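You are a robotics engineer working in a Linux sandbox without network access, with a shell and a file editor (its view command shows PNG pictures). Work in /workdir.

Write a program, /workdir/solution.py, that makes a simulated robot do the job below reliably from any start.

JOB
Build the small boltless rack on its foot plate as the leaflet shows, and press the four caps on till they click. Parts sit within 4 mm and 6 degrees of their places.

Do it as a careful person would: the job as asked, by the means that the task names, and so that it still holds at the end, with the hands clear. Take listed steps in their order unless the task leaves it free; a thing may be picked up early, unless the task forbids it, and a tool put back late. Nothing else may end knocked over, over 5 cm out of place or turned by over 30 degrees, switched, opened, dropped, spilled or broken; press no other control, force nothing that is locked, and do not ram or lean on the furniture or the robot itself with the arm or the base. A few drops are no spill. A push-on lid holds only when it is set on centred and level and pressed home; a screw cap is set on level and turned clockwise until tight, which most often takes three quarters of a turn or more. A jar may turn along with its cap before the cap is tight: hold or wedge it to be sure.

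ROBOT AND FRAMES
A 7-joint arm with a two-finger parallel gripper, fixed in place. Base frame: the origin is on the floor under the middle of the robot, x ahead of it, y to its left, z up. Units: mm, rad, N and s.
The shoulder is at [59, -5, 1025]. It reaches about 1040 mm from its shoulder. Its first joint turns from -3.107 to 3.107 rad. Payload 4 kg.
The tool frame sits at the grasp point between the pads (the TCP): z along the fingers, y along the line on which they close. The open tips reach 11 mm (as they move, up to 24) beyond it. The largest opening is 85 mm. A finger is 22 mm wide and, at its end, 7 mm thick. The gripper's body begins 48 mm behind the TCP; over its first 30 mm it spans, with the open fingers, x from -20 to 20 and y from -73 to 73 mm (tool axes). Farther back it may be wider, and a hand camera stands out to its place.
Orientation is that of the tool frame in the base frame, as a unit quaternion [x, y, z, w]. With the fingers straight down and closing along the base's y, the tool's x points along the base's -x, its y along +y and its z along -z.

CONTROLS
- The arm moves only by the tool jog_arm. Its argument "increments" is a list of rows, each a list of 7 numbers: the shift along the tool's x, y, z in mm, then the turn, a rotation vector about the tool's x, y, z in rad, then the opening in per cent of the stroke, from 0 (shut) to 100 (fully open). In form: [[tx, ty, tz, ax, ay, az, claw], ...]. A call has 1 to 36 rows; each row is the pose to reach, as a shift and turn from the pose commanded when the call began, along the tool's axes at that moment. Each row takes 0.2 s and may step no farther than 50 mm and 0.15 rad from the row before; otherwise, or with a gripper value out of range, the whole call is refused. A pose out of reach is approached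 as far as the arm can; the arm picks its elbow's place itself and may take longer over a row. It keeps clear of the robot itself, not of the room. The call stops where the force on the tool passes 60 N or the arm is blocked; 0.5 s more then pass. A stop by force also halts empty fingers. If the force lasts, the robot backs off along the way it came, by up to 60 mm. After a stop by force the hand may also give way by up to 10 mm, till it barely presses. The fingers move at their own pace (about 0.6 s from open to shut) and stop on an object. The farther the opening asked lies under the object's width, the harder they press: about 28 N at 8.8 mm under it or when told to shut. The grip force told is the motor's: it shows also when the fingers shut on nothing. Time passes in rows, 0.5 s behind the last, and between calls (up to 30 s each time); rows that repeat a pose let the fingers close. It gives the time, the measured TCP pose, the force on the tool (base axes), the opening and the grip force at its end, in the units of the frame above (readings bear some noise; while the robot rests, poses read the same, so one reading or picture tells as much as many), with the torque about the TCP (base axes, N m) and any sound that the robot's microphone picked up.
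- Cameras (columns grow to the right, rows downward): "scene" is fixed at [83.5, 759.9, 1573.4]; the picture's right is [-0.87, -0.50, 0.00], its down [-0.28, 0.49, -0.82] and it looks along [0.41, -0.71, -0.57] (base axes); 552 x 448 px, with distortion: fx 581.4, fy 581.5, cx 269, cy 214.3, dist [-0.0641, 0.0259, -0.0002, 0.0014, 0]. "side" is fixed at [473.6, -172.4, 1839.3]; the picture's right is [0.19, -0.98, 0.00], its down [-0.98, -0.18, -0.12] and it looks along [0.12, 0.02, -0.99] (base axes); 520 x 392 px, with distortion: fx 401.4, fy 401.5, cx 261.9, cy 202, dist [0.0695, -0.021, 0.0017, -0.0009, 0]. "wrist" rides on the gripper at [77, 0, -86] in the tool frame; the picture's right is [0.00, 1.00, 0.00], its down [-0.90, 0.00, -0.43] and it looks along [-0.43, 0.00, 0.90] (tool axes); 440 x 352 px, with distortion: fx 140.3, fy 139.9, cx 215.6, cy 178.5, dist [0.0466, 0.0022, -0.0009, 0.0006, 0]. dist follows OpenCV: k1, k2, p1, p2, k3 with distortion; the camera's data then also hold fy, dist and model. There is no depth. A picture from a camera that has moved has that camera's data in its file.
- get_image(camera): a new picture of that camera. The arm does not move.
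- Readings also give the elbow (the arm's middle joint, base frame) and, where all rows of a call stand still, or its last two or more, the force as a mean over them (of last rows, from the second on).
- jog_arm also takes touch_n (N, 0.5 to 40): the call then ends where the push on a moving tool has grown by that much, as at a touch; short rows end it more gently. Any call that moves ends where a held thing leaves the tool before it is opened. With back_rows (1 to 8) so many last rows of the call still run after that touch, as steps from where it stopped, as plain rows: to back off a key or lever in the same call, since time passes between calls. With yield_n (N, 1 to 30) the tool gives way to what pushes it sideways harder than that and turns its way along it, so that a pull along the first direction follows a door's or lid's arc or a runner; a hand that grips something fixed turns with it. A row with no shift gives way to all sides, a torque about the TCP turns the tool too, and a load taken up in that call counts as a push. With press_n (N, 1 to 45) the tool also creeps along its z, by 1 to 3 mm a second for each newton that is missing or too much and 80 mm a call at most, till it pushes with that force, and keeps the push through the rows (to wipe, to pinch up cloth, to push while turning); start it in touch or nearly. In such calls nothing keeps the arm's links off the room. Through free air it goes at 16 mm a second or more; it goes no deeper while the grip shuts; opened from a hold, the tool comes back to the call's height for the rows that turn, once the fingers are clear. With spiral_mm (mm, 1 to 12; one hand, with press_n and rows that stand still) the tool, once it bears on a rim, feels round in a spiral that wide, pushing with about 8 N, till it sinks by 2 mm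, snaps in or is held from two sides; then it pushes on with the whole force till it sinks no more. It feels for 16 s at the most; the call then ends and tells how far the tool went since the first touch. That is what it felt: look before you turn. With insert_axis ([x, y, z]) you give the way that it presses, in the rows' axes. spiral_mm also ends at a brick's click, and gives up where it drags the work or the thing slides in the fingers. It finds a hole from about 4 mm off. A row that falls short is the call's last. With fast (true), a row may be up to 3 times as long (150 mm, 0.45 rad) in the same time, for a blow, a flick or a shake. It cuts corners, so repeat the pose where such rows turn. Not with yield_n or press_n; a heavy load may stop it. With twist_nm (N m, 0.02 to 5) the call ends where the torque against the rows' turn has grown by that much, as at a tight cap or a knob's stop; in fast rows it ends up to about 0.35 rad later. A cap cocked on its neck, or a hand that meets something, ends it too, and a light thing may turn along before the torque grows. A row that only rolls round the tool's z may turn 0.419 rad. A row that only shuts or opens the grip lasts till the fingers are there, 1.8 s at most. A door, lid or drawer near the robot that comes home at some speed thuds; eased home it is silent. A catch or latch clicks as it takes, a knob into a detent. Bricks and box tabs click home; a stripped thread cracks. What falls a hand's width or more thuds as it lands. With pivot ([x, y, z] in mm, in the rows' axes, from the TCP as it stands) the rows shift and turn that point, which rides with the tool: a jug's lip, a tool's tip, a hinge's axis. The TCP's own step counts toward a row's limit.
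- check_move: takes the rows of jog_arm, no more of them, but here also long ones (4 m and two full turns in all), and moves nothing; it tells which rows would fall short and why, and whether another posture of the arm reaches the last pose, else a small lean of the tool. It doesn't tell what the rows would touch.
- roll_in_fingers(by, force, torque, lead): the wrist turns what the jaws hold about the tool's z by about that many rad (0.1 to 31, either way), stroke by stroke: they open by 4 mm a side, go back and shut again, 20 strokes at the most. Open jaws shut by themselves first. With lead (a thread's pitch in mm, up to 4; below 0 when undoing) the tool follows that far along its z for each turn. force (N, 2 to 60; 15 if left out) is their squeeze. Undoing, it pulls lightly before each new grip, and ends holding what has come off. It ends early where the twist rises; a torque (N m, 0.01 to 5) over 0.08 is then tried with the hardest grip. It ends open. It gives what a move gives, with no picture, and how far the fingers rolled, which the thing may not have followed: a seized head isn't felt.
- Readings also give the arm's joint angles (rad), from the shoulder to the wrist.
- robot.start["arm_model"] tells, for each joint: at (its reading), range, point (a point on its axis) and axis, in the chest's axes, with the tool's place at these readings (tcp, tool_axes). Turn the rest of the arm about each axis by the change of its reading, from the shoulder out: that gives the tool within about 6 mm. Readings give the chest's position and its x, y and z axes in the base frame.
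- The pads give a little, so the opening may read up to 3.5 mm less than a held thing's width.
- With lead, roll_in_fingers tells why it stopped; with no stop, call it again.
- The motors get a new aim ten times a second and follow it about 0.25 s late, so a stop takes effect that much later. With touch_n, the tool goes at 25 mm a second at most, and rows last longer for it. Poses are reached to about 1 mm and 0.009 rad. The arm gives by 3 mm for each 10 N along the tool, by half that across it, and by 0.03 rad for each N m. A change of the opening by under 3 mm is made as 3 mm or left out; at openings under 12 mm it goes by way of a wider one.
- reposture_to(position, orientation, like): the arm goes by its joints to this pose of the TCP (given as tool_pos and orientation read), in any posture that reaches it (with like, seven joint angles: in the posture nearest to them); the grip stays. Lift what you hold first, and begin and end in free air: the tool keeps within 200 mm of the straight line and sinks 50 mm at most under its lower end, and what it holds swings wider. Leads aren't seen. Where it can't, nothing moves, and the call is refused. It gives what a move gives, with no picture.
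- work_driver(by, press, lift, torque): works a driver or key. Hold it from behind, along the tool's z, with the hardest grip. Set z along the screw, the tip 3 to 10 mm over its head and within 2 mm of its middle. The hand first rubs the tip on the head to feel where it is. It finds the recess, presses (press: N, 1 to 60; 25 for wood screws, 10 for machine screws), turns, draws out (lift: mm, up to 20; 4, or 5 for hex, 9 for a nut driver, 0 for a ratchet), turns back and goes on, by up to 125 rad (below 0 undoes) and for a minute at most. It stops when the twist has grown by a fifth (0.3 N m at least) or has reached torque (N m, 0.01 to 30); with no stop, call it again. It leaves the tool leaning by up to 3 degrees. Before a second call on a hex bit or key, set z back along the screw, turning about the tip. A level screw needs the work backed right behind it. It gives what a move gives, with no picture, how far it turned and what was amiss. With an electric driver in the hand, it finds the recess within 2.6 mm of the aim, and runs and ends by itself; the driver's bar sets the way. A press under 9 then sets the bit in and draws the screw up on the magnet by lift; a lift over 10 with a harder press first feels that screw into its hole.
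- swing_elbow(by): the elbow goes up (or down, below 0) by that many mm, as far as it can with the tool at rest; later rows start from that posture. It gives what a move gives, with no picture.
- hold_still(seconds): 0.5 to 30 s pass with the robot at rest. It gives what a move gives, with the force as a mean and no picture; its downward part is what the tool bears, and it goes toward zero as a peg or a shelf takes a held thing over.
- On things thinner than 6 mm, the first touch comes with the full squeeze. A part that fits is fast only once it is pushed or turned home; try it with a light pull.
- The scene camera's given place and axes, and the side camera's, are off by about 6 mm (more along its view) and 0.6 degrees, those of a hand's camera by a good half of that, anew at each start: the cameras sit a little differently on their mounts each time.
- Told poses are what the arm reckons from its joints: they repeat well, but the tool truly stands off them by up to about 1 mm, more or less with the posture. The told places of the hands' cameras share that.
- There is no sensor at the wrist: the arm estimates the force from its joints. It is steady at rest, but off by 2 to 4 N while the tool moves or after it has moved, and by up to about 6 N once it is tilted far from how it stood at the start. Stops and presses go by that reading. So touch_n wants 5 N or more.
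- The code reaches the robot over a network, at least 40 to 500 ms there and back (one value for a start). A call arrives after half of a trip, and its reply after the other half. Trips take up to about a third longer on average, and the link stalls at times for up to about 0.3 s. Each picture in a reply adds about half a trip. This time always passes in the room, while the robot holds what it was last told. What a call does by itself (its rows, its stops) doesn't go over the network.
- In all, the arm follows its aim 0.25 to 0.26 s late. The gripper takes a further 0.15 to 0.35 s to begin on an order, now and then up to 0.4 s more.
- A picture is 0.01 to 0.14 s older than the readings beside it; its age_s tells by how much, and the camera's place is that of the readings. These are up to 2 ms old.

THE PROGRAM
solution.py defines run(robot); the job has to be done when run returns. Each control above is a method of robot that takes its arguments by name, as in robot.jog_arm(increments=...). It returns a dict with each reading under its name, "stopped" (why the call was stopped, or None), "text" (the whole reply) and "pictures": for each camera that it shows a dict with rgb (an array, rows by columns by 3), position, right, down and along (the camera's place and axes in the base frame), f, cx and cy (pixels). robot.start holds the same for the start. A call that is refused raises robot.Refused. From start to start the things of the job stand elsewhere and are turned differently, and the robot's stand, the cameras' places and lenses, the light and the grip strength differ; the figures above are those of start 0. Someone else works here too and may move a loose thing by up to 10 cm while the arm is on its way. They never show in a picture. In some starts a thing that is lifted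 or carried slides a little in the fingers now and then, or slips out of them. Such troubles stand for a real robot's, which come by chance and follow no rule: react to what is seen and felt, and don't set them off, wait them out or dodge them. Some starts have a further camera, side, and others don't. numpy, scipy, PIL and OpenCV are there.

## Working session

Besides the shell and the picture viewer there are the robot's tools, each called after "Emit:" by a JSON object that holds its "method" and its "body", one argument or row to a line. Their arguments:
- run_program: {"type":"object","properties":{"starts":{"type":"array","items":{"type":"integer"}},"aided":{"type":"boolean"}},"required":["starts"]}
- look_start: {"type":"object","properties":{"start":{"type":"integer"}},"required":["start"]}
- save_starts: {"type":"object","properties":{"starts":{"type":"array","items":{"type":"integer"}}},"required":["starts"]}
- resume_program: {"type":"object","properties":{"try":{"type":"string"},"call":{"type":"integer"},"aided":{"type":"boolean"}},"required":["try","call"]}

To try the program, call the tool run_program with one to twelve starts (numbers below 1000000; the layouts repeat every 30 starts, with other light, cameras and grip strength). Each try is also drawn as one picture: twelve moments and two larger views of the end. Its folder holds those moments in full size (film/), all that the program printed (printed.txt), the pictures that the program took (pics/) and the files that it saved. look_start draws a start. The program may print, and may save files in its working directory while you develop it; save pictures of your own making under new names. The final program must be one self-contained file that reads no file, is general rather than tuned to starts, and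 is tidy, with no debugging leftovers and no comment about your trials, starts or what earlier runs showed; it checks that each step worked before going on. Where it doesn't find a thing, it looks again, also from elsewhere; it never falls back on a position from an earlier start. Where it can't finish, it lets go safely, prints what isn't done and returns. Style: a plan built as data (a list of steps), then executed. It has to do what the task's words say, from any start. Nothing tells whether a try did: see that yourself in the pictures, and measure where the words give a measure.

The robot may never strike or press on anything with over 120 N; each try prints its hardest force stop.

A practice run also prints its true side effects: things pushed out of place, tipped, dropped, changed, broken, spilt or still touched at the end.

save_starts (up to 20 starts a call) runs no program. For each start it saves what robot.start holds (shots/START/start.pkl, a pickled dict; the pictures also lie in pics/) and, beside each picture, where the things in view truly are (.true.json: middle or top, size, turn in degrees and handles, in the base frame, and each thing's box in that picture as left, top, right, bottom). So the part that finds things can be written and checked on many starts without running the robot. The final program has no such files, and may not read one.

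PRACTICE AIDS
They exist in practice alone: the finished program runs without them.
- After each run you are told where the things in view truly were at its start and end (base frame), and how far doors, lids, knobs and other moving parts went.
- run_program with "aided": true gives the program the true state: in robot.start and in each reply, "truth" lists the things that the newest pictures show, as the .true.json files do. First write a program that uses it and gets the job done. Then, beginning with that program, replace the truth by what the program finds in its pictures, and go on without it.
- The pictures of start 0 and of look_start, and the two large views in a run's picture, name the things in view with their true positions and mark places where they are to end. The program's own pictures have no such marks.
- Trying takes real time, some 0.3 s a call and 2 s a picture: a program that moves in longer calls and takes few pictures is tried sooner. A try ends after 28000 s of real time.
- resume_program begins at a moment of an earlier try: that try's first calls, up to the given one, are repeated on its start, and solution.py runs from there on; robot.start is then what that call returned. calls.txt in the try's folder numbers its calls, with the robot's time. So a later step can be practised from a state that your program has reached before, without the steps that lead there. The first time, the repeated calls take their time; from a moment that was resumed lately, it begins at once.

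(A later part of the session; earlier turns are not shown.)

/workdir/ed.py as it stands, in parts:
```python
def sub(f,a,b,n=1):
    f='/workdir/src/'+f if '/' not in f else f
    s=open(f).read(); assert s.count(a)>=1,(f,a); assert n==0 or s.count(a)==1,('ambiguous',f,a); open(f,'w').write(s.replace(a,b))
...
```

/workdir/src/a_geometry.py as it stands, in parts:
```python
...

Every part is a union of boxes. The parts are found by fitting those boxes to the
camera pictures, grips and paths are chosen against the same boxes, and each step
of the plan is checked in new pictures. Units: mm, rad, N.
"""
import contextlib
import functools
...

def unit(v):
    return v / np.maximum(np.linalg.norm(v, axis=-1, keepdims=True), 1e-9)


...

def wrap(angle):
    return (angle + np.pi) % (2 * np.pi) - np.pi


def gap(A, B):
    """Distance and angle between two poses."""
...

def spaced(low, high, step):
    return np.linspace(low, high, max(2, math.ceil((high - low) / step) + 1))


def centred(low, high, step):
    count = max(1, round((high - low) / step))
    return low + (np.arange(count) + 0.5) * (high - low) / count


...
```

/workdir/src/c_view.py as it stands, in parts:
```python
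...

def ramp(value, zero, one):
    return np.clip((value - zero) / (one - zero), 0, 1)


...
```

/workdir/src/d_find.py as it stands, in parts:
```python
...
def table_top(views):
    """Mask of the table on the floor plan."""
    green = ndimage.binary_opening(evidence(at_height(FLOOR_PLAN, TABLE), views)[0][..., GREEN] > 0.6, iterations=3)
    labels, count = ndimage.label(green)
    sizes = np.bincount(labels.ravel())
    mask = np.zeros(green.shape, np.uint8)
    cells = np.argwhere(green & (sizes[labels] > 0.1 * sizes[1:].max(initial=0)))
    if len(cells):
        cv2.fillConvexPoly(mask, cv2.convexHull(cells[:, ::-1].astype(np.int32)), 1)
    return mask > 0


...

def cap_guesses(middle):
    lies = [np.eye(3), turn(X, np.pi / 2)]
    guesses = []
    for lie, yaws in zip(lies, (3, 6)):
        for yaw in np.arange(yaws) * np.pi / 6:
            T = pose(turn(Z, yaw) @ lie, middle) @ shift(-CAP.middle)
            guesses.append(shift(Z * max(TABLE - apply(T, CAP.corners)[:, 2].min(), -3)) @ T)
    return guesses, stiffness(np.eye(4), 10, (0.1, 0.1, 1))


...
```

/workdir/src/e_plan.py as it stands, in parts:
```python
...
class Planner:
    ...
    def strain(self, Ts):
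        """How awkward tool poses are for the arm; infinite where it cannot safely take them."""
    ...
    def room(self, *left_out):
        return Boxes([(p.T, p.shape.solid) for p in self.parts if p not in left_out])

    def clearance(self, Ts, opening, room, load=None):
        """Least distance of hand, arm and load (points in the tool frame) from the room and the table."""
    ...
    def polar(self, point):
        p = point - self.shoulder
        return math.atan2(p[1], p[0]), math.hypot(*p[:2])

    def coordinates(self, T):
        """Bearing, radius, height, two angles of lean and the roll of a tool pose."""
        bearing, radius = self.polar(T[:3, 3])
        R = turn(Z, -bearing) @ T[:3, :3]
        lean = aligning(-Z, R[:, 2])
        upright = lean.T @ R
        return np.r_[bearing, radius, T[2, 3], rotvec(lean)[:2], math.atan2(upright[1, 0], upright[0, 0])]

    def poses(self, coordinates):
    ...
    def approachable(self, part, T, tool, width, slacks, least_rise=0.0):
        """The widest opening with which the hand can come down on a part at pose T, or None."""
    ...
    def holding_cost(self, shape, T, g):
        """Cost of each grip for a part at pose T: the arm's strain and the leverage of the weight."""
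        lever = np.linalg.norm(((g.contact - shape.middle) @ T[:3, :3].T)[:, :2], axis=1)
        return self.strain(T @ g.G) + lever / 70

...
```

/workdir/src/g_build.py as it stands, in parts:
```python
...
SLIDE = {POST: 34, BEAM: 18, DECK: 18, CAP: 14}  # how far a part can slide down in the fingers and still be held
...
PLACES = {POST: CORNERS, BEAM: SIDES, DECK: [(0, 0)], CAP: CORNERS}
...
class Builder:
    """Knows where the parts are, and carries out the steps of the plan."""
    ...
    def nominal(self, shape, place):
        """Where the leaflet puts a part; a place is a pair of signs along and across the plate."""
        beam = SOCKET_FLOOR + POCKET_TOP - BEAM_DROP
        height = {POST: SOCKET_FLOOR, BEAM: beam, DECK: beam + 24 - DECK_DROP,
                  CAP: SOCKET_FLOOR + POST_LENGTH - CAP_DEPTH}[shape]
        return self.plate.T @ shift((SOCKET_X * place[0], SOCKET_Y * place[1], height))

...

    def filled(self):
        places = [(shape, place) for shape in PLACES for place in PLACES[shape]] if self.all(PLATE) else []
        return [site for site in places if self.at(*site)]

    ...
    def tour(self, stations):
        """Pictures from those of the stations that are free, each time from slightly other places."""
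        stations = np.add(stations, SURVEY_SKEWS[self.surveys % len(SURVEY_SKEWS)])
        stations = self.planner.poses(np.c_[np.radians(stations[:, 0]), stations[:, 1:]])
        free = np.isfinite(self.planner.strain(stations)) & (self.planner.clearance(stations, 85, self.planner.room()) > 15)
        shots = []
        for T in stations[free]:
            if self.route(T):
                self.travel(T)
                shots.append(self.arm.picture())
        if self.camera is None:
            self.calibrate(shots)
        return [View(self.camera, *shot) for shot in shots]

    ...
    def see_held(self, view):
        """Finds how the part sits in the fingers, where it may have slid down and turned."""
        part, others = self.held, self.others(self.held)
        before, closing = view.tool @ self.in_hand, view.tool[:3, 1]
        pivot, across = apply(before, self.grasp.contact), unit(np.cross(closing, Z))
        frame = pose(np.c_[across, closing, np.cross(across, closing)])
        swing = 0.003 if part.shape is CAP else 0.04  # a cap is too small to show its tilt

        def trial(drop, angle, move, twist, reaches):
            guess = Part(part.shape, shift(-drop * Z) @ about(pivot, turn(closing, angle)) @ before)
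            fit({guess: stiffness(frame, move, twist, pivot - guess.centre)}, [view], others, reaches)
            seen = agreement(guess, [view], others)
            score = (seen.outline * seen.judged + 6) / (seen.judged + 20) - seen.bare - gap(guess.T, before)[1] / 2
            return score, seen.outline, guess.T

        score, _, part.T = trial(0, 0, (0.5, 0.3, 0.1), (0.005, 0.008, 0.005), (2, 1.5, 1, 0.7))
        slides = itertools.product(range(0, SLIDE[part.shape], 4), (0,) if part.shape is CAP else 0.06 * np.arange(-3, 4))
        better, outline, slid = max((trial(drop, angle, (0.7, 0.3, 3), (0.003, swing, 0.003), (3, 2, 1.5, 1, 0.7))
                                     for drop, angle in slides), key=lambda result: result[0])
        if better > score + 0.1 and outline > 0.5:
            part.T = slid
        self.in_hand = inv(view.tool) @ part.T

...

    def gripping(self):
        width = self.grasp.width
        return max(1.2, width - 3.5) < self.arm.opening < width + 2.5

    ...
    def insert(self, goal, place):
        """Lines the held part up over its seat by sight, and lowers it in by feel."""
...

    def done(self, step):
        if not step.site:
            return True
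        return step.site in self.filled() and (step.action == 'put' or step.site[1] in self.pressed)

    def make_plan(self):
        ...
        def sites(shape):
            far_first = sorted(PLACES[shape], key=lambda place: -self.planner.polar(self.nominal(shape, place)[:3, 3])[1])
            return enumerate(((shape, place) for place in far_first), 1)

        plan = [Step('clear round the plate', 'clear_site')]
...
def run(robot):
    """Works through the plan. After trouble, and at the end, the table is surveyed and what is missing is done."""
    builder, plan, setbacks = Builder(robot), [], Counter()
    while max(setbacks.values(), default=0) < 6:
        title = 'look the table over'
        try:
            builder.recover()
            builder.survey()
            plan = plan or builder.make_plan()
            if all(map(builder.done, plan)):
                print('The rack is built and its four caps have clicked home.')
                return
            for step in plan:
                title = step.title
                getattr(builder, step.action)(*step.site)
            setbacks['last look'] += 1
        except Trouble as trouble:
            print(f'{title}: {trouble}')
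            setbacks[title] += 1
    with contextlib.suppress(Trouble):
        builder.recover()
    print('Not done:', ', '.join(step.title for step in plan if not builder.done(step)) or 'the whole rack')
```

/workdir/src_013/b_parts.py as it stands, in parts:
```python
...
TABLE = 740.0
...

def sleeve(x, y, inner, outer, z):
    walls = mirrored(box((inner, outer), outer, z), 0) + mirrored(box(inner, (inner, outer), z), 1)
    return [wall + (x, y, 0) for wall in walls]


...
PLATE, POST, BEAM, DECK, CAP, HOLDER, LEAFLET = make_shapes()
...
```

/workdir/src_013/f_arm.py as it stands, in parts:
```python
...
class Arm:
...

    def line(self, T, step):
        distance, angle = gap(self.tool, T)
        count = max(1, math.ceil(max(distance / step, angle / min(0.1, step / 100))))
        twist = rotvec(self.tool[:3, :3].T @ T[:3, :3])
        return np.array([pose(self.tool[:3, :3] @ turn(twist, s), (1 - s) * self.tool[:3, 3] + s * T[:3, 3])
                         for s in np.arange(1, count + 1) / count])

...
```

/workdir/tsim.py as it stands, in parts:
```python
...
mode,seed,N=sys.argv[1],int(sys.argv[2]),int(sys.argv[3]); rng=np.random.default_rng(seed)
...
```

```bash
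cd /workdir && cat src/e_plan.py
```

```text
# ---------------------------------------------------------------- grips and paths

UPPER_ARM, FOREARM, HAND_LENGTH = 420.8, 314.4, 309.5
CAMERA_PLACE = np.array([77.0, 0, -86])
FACING_OUT = np.diag([1.0, -1, -1])
MAX_LEAN = 1.17
METRIC = np.array([600, 1, 1, 250, 250, 200])

Grips = namedtuple('Grips', 'G width contact cost')
Move = namedtuple('Move', 'part G width contact roll opening rise goal final')


@functools.cache
def hand_points(opening):
    """Points on the hand at an opening, and the room that each should keep."""
    fingers = finger_boxes(opening)
    groups = [(skin(fingers[:4], 7.5), 0), (skin(fingers[4:], 14), 2),
              (skin(body_boxes(opening) + CAMERA_BOXES, 18), 4)]
    return np.concatenate([p for p, _ in groups]), np.concatenate([np.full(len(p), r) for p, r in groups])


def each(Ts, points):
    """The points in each of a stack of frames."""
    return np.einsum('nij,pj->npi', Ts[:, :3, :3], points) + Ts[:, None, :3, 3]


def raised(Ts, height):
    Ts = np.array(Ts)
    Ts[..., 2, 3] += height
    return Ts


@functools.cache
def grips(shape):
    """All the tool poses, in a shape's frame, in which the pads can hold it."""
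    places = {
        POST: [(axis, 20, (0, 0, z)) for axis in (0, 1) for z in (148, 136, 80, 50, 20)] + [(1, 20, (0, 0, 115))],
        BEAM: [(axis, width, (x, 0, 12)) for axis, width in ((1, 12), (2, 24)) for x in (0, -30, 30, -60, 60, -88, 88)],
        DECK: [(0, 3, (x, y, 24)) for x in (0, -85.3, 85.3) for y in (0, -20, 20, -38, 38)],
        CAP: [(axis, width, (0, 0, 8.5)) for axis, width in ((0, 27), (1, 27), (2, 17))]}[shape]
    depths = {POST: (-3, 2, 8, 16), BEAM: (-4.6, -2.2, 0, 4, 9), DECK: (0, 5, 10), CAP: (-6, -3, 0, 3, 5.5)}[shape]
    solid, body = Boxes([(np.eye(4), shape.solid)]), Boxes([(np.eye(4), shape.boxes if shape is DECK else shape.solid)])
    pad = np.array([(x, 0, -z) for x in centred(-11, 11, 2.2) for z in centred(0, 37, 2.2)])
    rows = []
    for (axis, width, contact), sign, depth in itertools.product(places, (1, -1), depths):
        closing, first = sign * np.eye(3)[axis], np.eye(3)[(axis + 1) % 3]
        tip = tip_reach(width)
        along = np.array([turn(closing, angle) @ first for angle in np.arange(32) * np.pi / 16])
        G = np.array([pose(np.c_[np.cross(closing, z), closing, z], contact - z * (tip - depth)) for z in along])
        free = solid.distance(each(G, hand_points(width + 2)[0]), 5).min(1) > 0.5
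        hand = Boxes([(np.eye(4), np.array(body_boxes(width) + CAMERA_BOXES))])
        free &= hand.distance(each(np.linalg.inv(G), shape.points), 5).min(1) > 3
        area = (body.distance(each(G, pad + tip * Z), 1) < 0).sum(1) * 2.2 ** 2
        rows += [(g, width, contact, 200 / a) for g, a in zip(G[free], area[free]) if a > 95]
    return Grips(*(np.array(column, float) for column in zip(*rows)))


def resting_poses(shape):
    """The ways in which a shape can be set down on the table to be gripped anew, each with a cost."""
    upright, over = [(np.eye(3), 0)], [(turn(X, np.pi), 1)]
    sideways, on_end = ([(turn(axis, sign * np.pi / 2), 1) for sign in (-1, 1)] for axis in (X, Y))
    lies = {POST: upright + sideways + [(turn(Y, sign * (np.pi / 2 - 0.08)), 1.5) for sign in (-1, 1)],
            BEAM: upright + sideways + over + on_end,
            DECK: upright,
            CAP: upright + sideways + over + on_end}[shape]
    poses = []
    for (R, cost), yaw in itertools.product(lies, np.arange(12) * np.pi / 6):
        T = pose(turn(Z, yaw) @ R) @ shift(-shape.middle)
        poses.append((raised(T, TABLE - apply(T, shape.corners)[:, 2].min()), cost))
    return poses


class Planner:
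    """Chooses grips and paths that the arm can reach and that keep clear of the parts."""

    def __init__(self, shoulder, parts):
        self.shoulder, self.parts, self.visited = shoulder, parts, []

    def posture(self, Ts):
        """Joint angles with the elbow up, the distance of the wrist, and the places of elbow and wrist."""
        wrist = Ts[:, :3, 3] - HAND_LENGTH * Ts[:, :3, 2]
        w = wrist - self.shoulder
        span = np.linalg.norm(w, axis=1)
        q1 = np.arctan2(w[:, 1], w[:, 0])
        q4 = np.arccos(np.clip((span ** 2 - UPPER_ARM ** 2 - FOREARM ** 2) / (2 * UPPER_ARM * FOREARM), -1, 1))
        q2 = np.arccos(w[:, 2] / span) - np.arctan2(FOREARM * np.sin(q4), UPPER_ARM + FOREARM * np.cos(q4))
        zero = np.zeros_like(q1)
        out, left = np.c_[np.cos(q1), np.sin(q1), zero], np.c_[-np.sin(q1), np.cos(q1), zero]
        forearm = out * np.sin(q2 + q4)[:, None] + Z * np.cos(q2 + q4)[:, None]
        M = np.stack([np.cross(left, forearm), left, forearm], 1) @ Ts[:, :3, :3] * (-1, -1, 1)
        q = np.c_[q1, q2, zero, q4, -np.arctan2(M[:, 1, 2], M[:, 0, 2]), np.arccos(np.clip(M[:, 2, 2], -1, 1)),
                  -np.arctan2(M[:, 2, 1], -M[:, 2, 0])]
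        return q, span, wrist - FOREARM * forearm, wrist

    def strain(self, Ts):
        """How awkward tool poses are for the arm; infinite where it cannot safely take them."""
        q, span, _, _ = self.posture(Ts)
        q = np.c_[q[:, :4], np.abs(q[:, 4:])]
        lean = np.arccos(np.clip(-Ts[:, 2, 2], -1, 1))
        cost = (2 * ramp(span, 680, 728) ** 2 + ramp(q[:, 1], 0.3, 0.1) + ramp(q[:, 5], 0.7, 0.3)
                + ramp(q[:, 5], 1.7, 1.95) + 0.1 * q[:, 6] + ramp(q[:, 6], 2.1, 2.8) + ramp(q[:, 4], 1.0, 2.0))
        able = ((span < 728) & (q[:, 1] > 0.02) & (q[:, 3] < 2.4) & (q[:, 4] < 2.0) & (q[:, 5] > 0.28)
                & (q[:, 5] < 1.95) & (q[:, 6] < 2.8) & (lean < MAX_LEAN))
        return np.where(able, cost + 0.8 * lean ** 2, np.inf)

    def room(self, *left_out):
        return Boxes([(p.T, p.shape.solid) for p in self.parts if p not in left_out])

    def clearance(self, Ts, opening, room, load=None):
        """Least distance of hand, arm and load (points in the tool frame) from the room and the table."""
        points, keep = hand_points(round(opening))
        if load is not None:
            points, keep = np.r_[points, load], np.r_[keep, np.zeros(len(load))]
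        points = each(Ts, points)
        hand = (np.minimum(room.distance(points, 30), points[..., 2] - TABLE + 0.5) - keep).min(1)
        _, _, elbow, wrist = self.posture(Ts)
        links = np.concatenate([each(Ts, -np.outer(spaced(190, HAND_LENGTH, 30), Z)), np.stack(
            [wrist + (elbow - wrist) * share for share in np.linspace(0.1, 0.7, 7)], 1)], 1)
        return np.minimum(hand, np.minimum(room.distance(links, 90), links[..., 2] - TABLE).min(1) - 60)

    def polar(self, point):
        p = point - self.shoulder
        return math.atan2(p[1], p[0]), math.hypot(*p[:2])

    def coordinates(self, T):
        """Bearing, radius, height, two angles of lean and the roll of a tool pose."""
        bearing, radius = self.polar(T[:3, 3])
        R = turn(Z, -bearing) @ T[:3, :3]
        lean = aligning(-Z, R[:, 2])
        upright = lean.T @ R
        return np.r_[bearing, radius, T[2, 3], rotvec(lean)[:2], math.atan2(upright[1, 0], upright[0, 0])]

    def poses(self, coordinates):
        bearing, radius, height, lean_x, lean_y, roll = np.atleast_2d(coordinates).T
        R = (Rotation.from_rotvec(np.outer(bearing, Z)) * Rotation.from_rotvec(np.c_[lean_x, lean_y, 0 * roll])
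             * Rotation.from_rotvec(np.outer(roll, Z)))
        Ts = np.tile(np.eye(4), (len(roll), 1, 1))
        Ts[:, :3, :3] = R.as_matrix() @ FACING_OUT
        Ts[:, :3, 3] = np.c_[self.shoulder[:2] + radius[:, None] * np.c_[np.cos(bearing), np.sin(bearing)], height]
        return Ts

    def route(self, start, goal, opening, room, load=None):
        """Corners (as coordinates) of a short free path between two tool poses, or None.

        The room to spare must grow with the way from either end, least of all on the way straight up.
        """
        a, b = self.coordinates(start), self.coordinates(goal)
        at_a, at_b = self.clearance(np.array([start, goal]), opening, room, load)

        def length(p, q):
            return np.linalg.norm((q - p) * METRIC, axis=-1)

        def allowed(path):
            Ts = self.poses(path)
            good = np.isfinite(self.strain(Ts)) | (np.minimum(length(path, a), length(path, b)) < 30)
            from_a, from_b = (np.linalg.norm((path - end) * METRIC * (1, 1, 0.08, 1, 1, 1), axis=1) for end in (a, b))
            need = np.minimum(18, np.minimum(at_a + 0.15 * from_a, at_b + 0.15 * from_b)) - 1
            good[good] = self.clearance(Ts[good], opening, room, load) > need[good]
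            return good

        def free(p, q):
            path = np.linspace(p, q, math.ceil(length(p, q) / 14) + 1)
            Ts = self.poses(path)
            smooth = np.abs(np.diff(self.posture(Ts)[0][:, 6])).max(initial=0) < 1
            return smooth and allowed(path[::4]).all() and allowed(path).all()

        def vias(end):
            options = np.array([[end[0], end[1] - pull, end[2] + rise, *turned]
                                for rise in (30, 70, 120, 180, 240, 310) for pull in (0, 60, 140, 240)
                                for turned in (end[3:], (0, -0.4, end[5] / 2), (0, -0.8, end[5] / 2))])
            return np.r_[[end], options[allowed(options)]]

        outs, ins = vias(a), vias(b)
        out_free = functools.cache(lambda i: i == 0 or free(a, outs[i]))
        in_free = functools.cache(lambda j: j == 0 or free(ins[j], b))
        cost = length(outs, a)[:, None] + length(outs[:, None], ins[None]) + length(ins, b)[None]
        cost += 0.5 * (outs[:, None, 2] + ins[None, :, 2])
        tries = 0
        for i, j in zip(*np.unravel_index(np.argsort(cost, None), cost.shape)):
            if out_free(i) and in_free(j):
                if free(outs[i], ins[j]):
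                    return [a] + [outs[i]] * int(i > 0) + [ins[j]] * int(j > 0) + [b]
                tries += 1
                if tries > 700:
                    break
        return None

    def viewpoints(self, point, height, opening):
        """Free tool poses from which the camera sees a point aslant, from its right and from its left."""
        bearing, radius = self.polar(point)
        for side in (-1, 1):
            options = np.array([(bearing + side * 120 / radius, radius - back, point[2] + height + more, 0, -lean, 0)
                                for more in (0, 30, 60, 100, 140, 190)
                                for back, lean in ((0, -0.2), (40, 0), (80, 0), (110, 0.3), (150, 0.6))])
            Ts = self.poses(options)
            cost = self.strain(Ts) + options[:, 2] / 60
            cost[self.clearance(Ts, opening, self.room()) < 22] = np.inf
            if np.isfinite(cost.min()):
                yield Ts[cost.argmin()]

    def pressing_pose(self, cap):
        """The tool pose in which the tips of the shut fingers bear on the middle of a cap."""
        top = apply(cap.T, CAP.high * Z)
        Ts = self.poses([(self.polar(top)[0], 0, 0, 0, -lean, roll)
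                         for lean in (0, 0.1, 0.2, 0.3, 0.4, 0.6) for roll in (0, -1.5, 1.5)])
        corners = each(Ts, [(x, y, tip_reach(0)) for x in (-11, 11) for y in (-7.5, 7.5)])
        lowest = corners[..., 2] < corners[..., 2].min(1, keepdims=True) + 0.5
        Ts[:, :3, 3] += top - (corners * lowest[..., None]).sum(1) / lowest.sum(1, keepdims=True)
        cost = self.strain(raised(Ts, 15)) + self.strain(raised(Ts, -15)) + 1.5 * np.abs(Ts[:, :2, 2]).sum(1)
        cost[self.clearance(raised(Ts, 3), 0, self.room(cap)) < 2] = np.inf
        return Ts[cost.argmin()] if np.isfinite(cost.min()) else None

    @staticmethod
    def rise(shape, T, tool):
        """How far the open hand must go up from its grip to be well clear of the part."""
        return max(45.0, apply(T, shape.corners)[:, 2].max() - tool[2, 3] + 50)

    def approachable(self, part, T, tool, width, slacks, least_rise=0.0):
        """The widest opening with which the hand can come down on a part at pose T, or None."""
        rise = max(least_rise, self.rise(part.shape, T, tool))
        column = np.array([raised(tool, h) for h in spaced(0, rise, 12)])
        if not np.isfinite(self.strain(column)).all():
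            return None
        room = self.room(part)
        if self.clearance(column[:1], width, room)[0] < 1.5:
            return None
        itself = Boxes([(T, part.shape.solid)])
        for slack in slacks:
            opening = max(13, width + 2 * slack)
            if self.clearance(column, opening, room).min() > 1.5 and \
                    itself.distance(each(column, hand_points(round(opening))[0]), 5).min() > 0.5:
                return opening
        return None

    def liftable(self, part):
        """Whether nothing lies on a part."""
        room, points = self.room(part), apply(part.T, part.shape.points)
        return all(room.distance(points + h * Z, 5).min() > -3 for h in (8, 16, 24, 32))

    def holding_cost(self, shape, T, g):
        """Cost of each grip for a part at pose T: the arm's strain and the leverage of the weight."""
        lever = np.linalg.norm(((g.contact - shape.middle) @ T[:3, :3].T)[:, :2], axis=1)
        return self.strain(T @ g.G) + lever / 70

    def picks(self, part):
        """The grips that the arm can take on a part, with their rolls and costs.

        A hand that is rolled or turned a little gets farther, and the part squares itself as the fingers close.
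        """
        g, rows = grips(part.shape), []
        twists = [(g.G[:, :3, 0] * angle, abs(angle)) for angle in 0.08 * np.arange(-6, 7)]
        if part.shape is CAP:
            twists += [(np.tile(part.T[2, :3] * angle, (len(g.G), 1)), abs(angle) / 2) for angle in (-0.4, -0.2, 0.2, 0.4)]
        for twist, size in twists:
            R = Rotation.from_rotvec(twist).as_matrix()
            rolls = np.tile(np.eye(4), (len(R), 1, 1))
            rolls[:, :3, :3], rolls[:, :3, 3] = R, g.contact - np.einsum('nij,nj->ni', R, g.contact)
            rolled = g._replace(G=rolls @ g.G)
            costs = self.holding_cost(part.shape, part.T, rolled) + 0.3 * self.strain(raised(part.T @ rolled.G, 50))
            able = np.flatnonzero(np.isfinite(costs))
            rows.append((able, rolls[able], (costs + g.cost)[able] + 3 * (size > 0) + 15 * size))
        return [np.concatenate(column) for column in zip(*rows)]

    def place_costs(self, shape, goal, hover):
        """Cost of each grip at a goal; the camera should see the foot and the slots of a post."""
        g = grips(shape)
        cost = self.holding_cost(shape, goal, g) + 0.3 * self.strain(raised(goal @ g.G, hover))
        if shape is POST:
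            offset = (g.G[:, :3, :3] @ CAMERA_PLACE + g.G[:, :3, 3])[:, :2]
            cost += 2 * ramp((offset * unit(g.G[:, :2, 0])).sum(1), 70, 10) + np.abs(g.contact[:, 2] - 134) / 25
            cost += 0.8 * np.abs(g.G[:, 1, 1])
        return cost

    def options(self, part, goals, hover, final):
        """Yields (cost, move) for ways to bring a part to one of the goals, each given as (pose, cost)."""
        g = grips(part.shape)
        chosen, rolls, pick = self.picks(part)
        tools = part.T @ rolls @ g.G[chosen]
        costs = np.array([pick + extra + (self.place_costs(part.shape, goal, hover) if final else
                                          self.holding_cost(part.shape, goal, g))[chosen] for goal, extra in goals])
        opening = functools.cache(lambda j: self.approachable(part, part.T, tools[j], g.width[chosen[j]], (11, 7, 4, 2.5)))
        placeable = functools.cache(lambda i, k: self.approachable(
            part, goals[i][0], goals[i][0] @ g.G[k], g.width[k], (3.5,), hover))
        order = np.unravel_index(np.argsort(costs, None)[:np.isfinite(costs).sum()], costs.shape)
        for i, j in itertools.islice(((i, j) for i, j in zip(*order) if opening(j)), 3000):
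            if placeable(i, k := chosen[j]):
                yield costs[i, j], Move(part, g.G[k], g.width[k], g.contact[k], rolls[j], opening(j),
                                        self.rise(part.shape, part.T, tools[j]), goals[i][0], final)

    def connected(self, options, hover):
        """The first of the options whose part can also be carried from where it is to its goal."""
        for cost, move in itertools.islice(options, 12):
            part = move.part
            start, end = raised(part.T @ move.roll @ move.G, 30), raised(move.goal @ move.G, hover)
            if self.route(start, end, move.width, self.room(part), apply(inv(move.G), part.shape.points)):
                return cost, move
        return np.inf, None

    def free_spots(self, part, table, count=5):
        """Places on the table with most room round them, well within reach."""
        inland = ndimage.distance_transform_edt(table)[::5, ::5] * CELL
        xy = FLOOR_PLAN[::5, ::5]
        radius = np.linalg.norm(xy - self.shoulder[:2], axis=2)
        room = self.room(part)
        space = np.min([room.distance(at_height(xy, TABLE + z), 170) for z in (10, 60)], 0)
        size = np.linalg.norm(part.shape.high[:2])
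        score = np.minimum(np.minimum(space, 1.5 * inland - 30), 130 + size) - 0.25 * np.abs(radius - 540)
        score -= 0.04 * np.linalg.norm(xy - part.centre[:2], axis=2)
        spots = []
        for _ in range(count):
            spots.append(xy[np.unravel_index(score.argmax(), score.shape)])
            score[np.linalg.norm(xy - spots[-1], axis=2) < 90] = -np.inf
        return spots

    def free_rests(self, part, table):
        """Poses in which a part can rest on the table clear of the others, each with a cost."""
        room = self.room(part)
        rests = [(shift((*spot, 0)) @ T, cost)
                 for spot in self.free_spots(part, table) for T, cost in resting_poses(part.shape)]
        return [(T, cost) for T, cost in rests if room.distance(apply(T, part.shape.points)).min() > 25]

    def refuges(self, part, in_hand, width, table):
        """Yields the poses in which the held part can be set down, the handiest first."""
        rests = self.free_rests(part, table)
        costs = [self.strain(T[None] @ inv(in_hand))[0] + cost + gap(T, part.T)[1] for T, cost in rests]
        for k in np.argsort(costs):
            T = rests[k][0]
            if np.isfinite(costs[k]) and self.approachable(part, T, T @ inv(in_hand), width, (3.5,), 20):
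                yield T

    def way_aside(self, part, table):
        """A move that brings a part to a free spot on the table, or None."""
        rests = self.free_rests(part, table)
        return self.connected(self.options(part, rests, 20, False), 20)[1] if rests else None

    def stopovers(self, part, goals, hover, table):
        """Resting poses on the table, each with the cost of going on from there to a goal."""
        shape, g = part.shape, grips(part.shape)
        tips = np.array([(x, 0, 24) for x in (-11, 11)])
        onward = np.min([self.place_costs(shape, goal, hover) + extra for goal, extra in goals], 0) + g.cost
        stops = [(T, cost) for T, cost in self.free_rests(part, table)
                 if not any(np.less(gap(T, past), (70, 0.3)).all() for past in self.visited)]
        if not stops:
            return []
        hold = np.array([np.where(each(T @ g.G, tips)[..., 2].min(1) > TABLE + 1, self.holding_cost(shape, T, g), np.inf)
                         + cost / 2 for T, cost in stops])
        rest = (hold + onward).min(1)
        rest = np.minimum(rest, (hold + (hold + rest[:, None]).min(0) + g.cost).min(1) + 5)
        return [(T, cost + more) for (T, cost), more in zip(stops, rest) if np.isfinite(more)]

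    def choose(self, parts, goals, hover, table):
        """The best next move to bring one of the parts to a goal, by way of the table if need be."""
        parts = [p for p in parts if self.liftable(p)] or parts
        best = min((self.connected(self.options(p, goals, hover, True), hover) for p in parts),
                   key=lambda option: option[0], default=(np.inf, None))
        for part in parts if best[0] > 8 else ():
            stops = self.stopovers(part, goals, hover, table)
            cost, move = self.connected(self.options(part, stops, 20, False), 20) if stops else (np.inf, None)
            best = min(best, (cost + 2 + 4 * len(self.visited), move), key=lambda option: option[0])
        return best[1]
```

```bash
cd /workdir && cat src/*.py > /tmp/final.py && python - <<'E'
import ast,re,collections
s=open('/tmp/final.py').read(); t=ast.parse(s)
names=collections.Counter(re.findall(r'[A-Za-z_]\w*',s))
print('defined once only:',[n for n in {x.name for x in ast.walk(t) if isinstance(x,(ast.FunctionDef,ast.ClassDef))}|{x.id for x in ast.walk(t) if isinstance(x,ast.Name) and isinstance(x.ctx,ast.Store)}|{x.attr for x in ast.walk(t) if isinstance(x,ast.Attribute) and isinstance(x.ctx,ast.Store)}|{a.asname or a.name for x in ast.walk(t) if isinstance(x,(ast.Import,ast.ImportFrom)) for a in x.names} if names[n]==1])
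for f in ast.walk(t):
    if isinstance(f,ast.FunctionDef):
        st={x.id for x in ast.walk(f) if isinstance(x,ast.Name) and isinstance(x.ctx,ast.Store)}|{a.arg for a in f.args.args}
        ld={x.id for x in ast.walk(f) if isinstance(x,ast.Name) and isinstance(x.ctx,ast.Load)}
        u=st-ld-{'_','self'}
        if u: print(f.name,'unused',u)
print([ (i+1,len(l)) for i,l in enumerate(s.split('\n')) if len(l)>120])
E
```

```text
defined once only: ['wrap', 'run']
table_top unused {'count'}
[(1095, 123), (1123, 123), (1187, 121), (1449, 124), (1550, 122), (1830, 122)]
```

```bash
cd /workdir && cp -r src src_020 && cat > /tmp/e1.py <<'E'
import sys; sys.path.insert(0,'/workdir')
from ed import *
sub('src/a_geometry.py','''def wrap(angle):
    return (angle + np.pi) % (2 * np.pi) - np.pi


''','')
sub('src/a_geometry.py','''Every part is a union of boxes. The parts are found by fitting those boxes to the
camera pictures, grips and paths are chosen against the same boxes, and each step
of the plan is checked in new pictures. Units: mm, rad, N.
''','''Every part is a union of boxes. The parts are found by fitting those boxes to the
pictures of the hand camera, grips and paths are chosen against the same boxes, and
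each step of the plan (see Builder.make_plan and run) is checked in new pictures.
Poses are 4 x 4 matrices in the base frame. Units: mm, rad, N.
''')
each='''def each(Ts, points):
    """The points in each of a stack of frames."""
    return np.einsum('nij,pj->npi', Ts[:, :3, :3], points) + Ts[:, None, :3, 3]


def raised(Ts, height):
    Ts = np.array(Ts)
    Ts[..., 2, 3] += height
    return Ts


'''
sub('src/e_plan.py',each,'')
sub('src/a_geometry.py','def unit(v):',each+'def unit(v):')
sub('src/a_geometry.py','''def spaced(low, high, step):
''','''def spaced(low, high, step):
    """Values from low to high, both included, at most a step apart."""
''')
sub('src/a_geometry.py','''def centred(low, high, step):
''','''def centred(low, high, step):
    """The middles of the pieces, each about a step long, that make up a range."""
''')
sub('src/b_parts.py','''def sleeve(x, y, inner, outer, z):
''','''def sleeve(x, y, inner, outer, z):
    """The four walls of an upright square tube."""
''')
sub('src/c_view.py','''def ramp(value, zero, one):
''','''def ramp(value, zero, one):
    """Goes evenly from 0 to 1 between two values, and stays there beyond them."""
''')
sub('src/d_find.py','labels, count = ndimage.label(green)','labels = ndimage.label(green)[0]')
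sub('src/d_find.py','''def cap_guesses(middle):
''','''def cap_guesses(middle):
    """Poses of a cap round a point, upright or on its side, and the prior to fit them with."""
''')
sub('src/e_plan.py','''Grips = namedtuple''','''# G is the tool's pose in the part's frame, contact the point between the pads, and roll a small turn about that point
# for the pick alone; final tells a move onto the rack from one onto the table.
Grips = namedtuple''')
sub('src/e_plan.py','''            twists += [(np.tile(part.T[2, :3] * angle, (len(g.G), 1)), abs(angle) / 2) for angle in (-0.4, -0.2, 0.2, 0.4)]
''','''            up = np.tile(part.T[2, :3], (len(g.G), 1))
            twists += [(up * angle, abs(angle) / 2) for angle in (-0.4, -0.2, 0.2, 0.4)]
''')
sub('src/e_plan.py','''        opening = functools.cache(lambda j: self.approachable(part, part.T, tools[j], g.width[chosen[j]], (11, 7, 4, 2.5)))
''','''        opening = functools.cache(lambda j: self.approachable(
            part, part.T, tools[j], g.width[chosen[j]], (11, 7, 4, 2.5)))
''')
sub('src/e_plan.py','''        hold = np.array([np.where(each(T @ g.G, tips)[..., 2].min(1) > TABLE + 1, self.holding_cost(shape, T, g), np.inf)
                         + cost / 2 for T, cost in stops])
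''','''        hold = np.array([np.where(each(T @ g.G, tips)[..., 2].min(1) > TABLE + 1,
                                  self.holding_cost(shape, T, g) + cost / 2, np.inf) for T, cost in stops])
''')
sub('src/e_plan.py','''    def room(self, *left_out):
''','''    def room(self, *left_out):
        """The solid boxes of all known parts but the given ones."""
''')
sub('src/e_plan.py','''    def polar(self, point):
''','''    def polar(self, point):
        """Bearing and radius of a point from the shoulder."""
''')
sub('src/e_plan.py','''    def poses(self, coordinates):
''','''    def poses(self, coordinates):
        """The tool poses that have these coordinates."""
''')
sub('src/f_arm.py','''    def line(self, T, step):
''','''    def line(self, T, step):
        """Poses on the straight way from the tool to T."""
''')
g='src/g_build.py'
sub(g,'''        free = np.isfinite(self.planner.strain(stations)) & (self.planner.clearance(stations, 85, self.planner.room()) > 15)
        shots = []
        for T in stations[free]:
''','''        roomy = self.planner.clearance(stations, 85, self.planner.room()) > 15
        shots = []
        for T in stations[roomy & np.isfinite(self.planner.strain(stations))]:
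''')
sub(g,'''        slides = itertools.product(range(0, SLIDE[part.shape], 4), (0,) if part.shape is CAP else 0.06 * np.arange(-3, 4))
''','''        angles = (0,) if part.shape is CAP else 0.06 * np.arange(-3, 4)
        slides = itertools.product(range(0, SLIDE[part.shape], 4), angles)
''')
sub(g,'''            far_first = sorted(PLACES[shape], key=lambda place: -self.planner.polar(self.nominal(shape, place)[:3, 3])[1])
            return enumerate(((shape, place) for place in far_first), 1)
''','''            radius = {place: self.planner.polar(self.nominal(shape, place)[:3, 3])[1] for place in PLACES[shape]}
            return enumerate(((shape, place) for place in sorted(radius, key=radius.get, reverse=True)), 1)
''')
sub(g,'''    def filled(self):
''','''    def filled(self):
        """The sites of the rack, each a shape and a place, at which a part sits."""
''')
sub(g,'''    def gripping(self):
''','''    def gripping(self):
        """Whether the fingers stand as far apart as the part of the last grasp is wide."""
''')
sub(g,'''    def done(self, step):
''','''    def done(self, step):
        """Whether a step's result stands, by the latest pictures and the clicks that were heard."""
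''')
sub(g,'''        except Trouble as trouble:
            print(f'{title}: {trouble}')
            setbacks[title] += 1
    with contextlib.suppress(Trouble):
''','''        except (Trouble, ValueError) as trouble:  # a fit without a solution raises ValueError
            print(f'{title}: {trouble}')
            setbacks[title] += 1
    with contextlib.suppress(Trouble, ValueError):
''')
E
python /tmp/e1.py && ./build.sh && awk 'length>120{print FILENAME": "FNR}' src/*.py; grep -n "wrap(" dev.py tsim.py t1*.py | head -3; OMP_NUM_THREADS=1 timeout 300 python tsim.py plain 0 3 | cut -c1-150
```

```text
built
missing []
019_start120  P P P P B B D C C C C  25s
020_start122  P P P P B B D C C C C  16s
018_start4  P P P P B B Dr2 C C C C  17s
```

```bash
cd /workdir && python -c "import numpy as np; print(np.__version__, issubclass(np.linalg.LinAlgError, ValueError))"; cat > chk.py <<'E'
# chk.py RUN : troubles, largest forces and cpu of the logged tries of a run
import sys,glob,re
for d in sorted(glob.glob(f'runs/{sys.argv[1]}_start*')):
    try: L=open(d+'/log.txt').read()
    except OSError: continue
    F=[sum(float(x)**2 for x in m.split(','))**.5 for m in re.findall(r' F \[([^\]]*)\]',L)]
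    print(d[5:],'maxF %.0f'%max(F),'takes',L.count(' TAKE'),'stopovers',L.count('stopover'),'touch',L.count('feel True'),'mis',max(re.findall(r'mis ([\d.]+)',L),key=float),[t[:40] for t in re.findall(r'TROUBLE (.*)',L)])
E
python chk.py 019; python chk.py 020
```

```text
2.3.5 True
019_start120 maxF 35 takes 11 stopovers 0 touch 8 mis 1.6 []
019_start123 maxF 35 takes 11 stopovers 0 touch 12 mis 1.5 []
019_start127 maxF 35 takes 12 stopovers 0 touch 13 mis 2.4 ['the deck is not where it was']
019_start128 maxF 35 takes 11 stopovers 0 touch 16 mis 2.1 []
019_start129 maxF 34 takes 12 stopovers 0 touch 10 mis 1.2 ['the part fell out of the fingers']
019_start130 maxF 35 takes 11 stopovers 0 touch 10 mis 2.3 []
019_start131 maxF 34 takes 13 stopovers 2 touch 14 mis 2.0 []
019_start134 maxF 35 takes 11 stopovers 0 touch 10 mis 1.4 []
020_start121 maxF 35 takes 11 stopovers 0 touch 9 mis 2.1 []
020_start122 maxF 35 takes 11 stopovers 0 touch 13 mis 1.8 []
020_start125 maxF 35 takes 15 stopovers 1 touch 18 mis 1.3 ['the part fell out of the fingers', 'the part fell out of the fingers', 'the part fell out of the fingers']
020_start132 maxF 35 takes 13 stopovers 1 touch 11 mis 1.2 ['the fingers did not close on the cap']
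020_start133 maxF 35 takes 14 stopovers 2 touch 12 mis 1.0 ['the part fell out of the fingers']
020_start136 maxF 35 takes 11 stopovers 0 touch 12 mis 2.0 []
020_start137 maxF 35 takes 12 stopovers 1 touch 13 mis 1.0 []
020_start138 maxF 34 takes 12 stopovers 1 touch 12 mis 1.7 []
```

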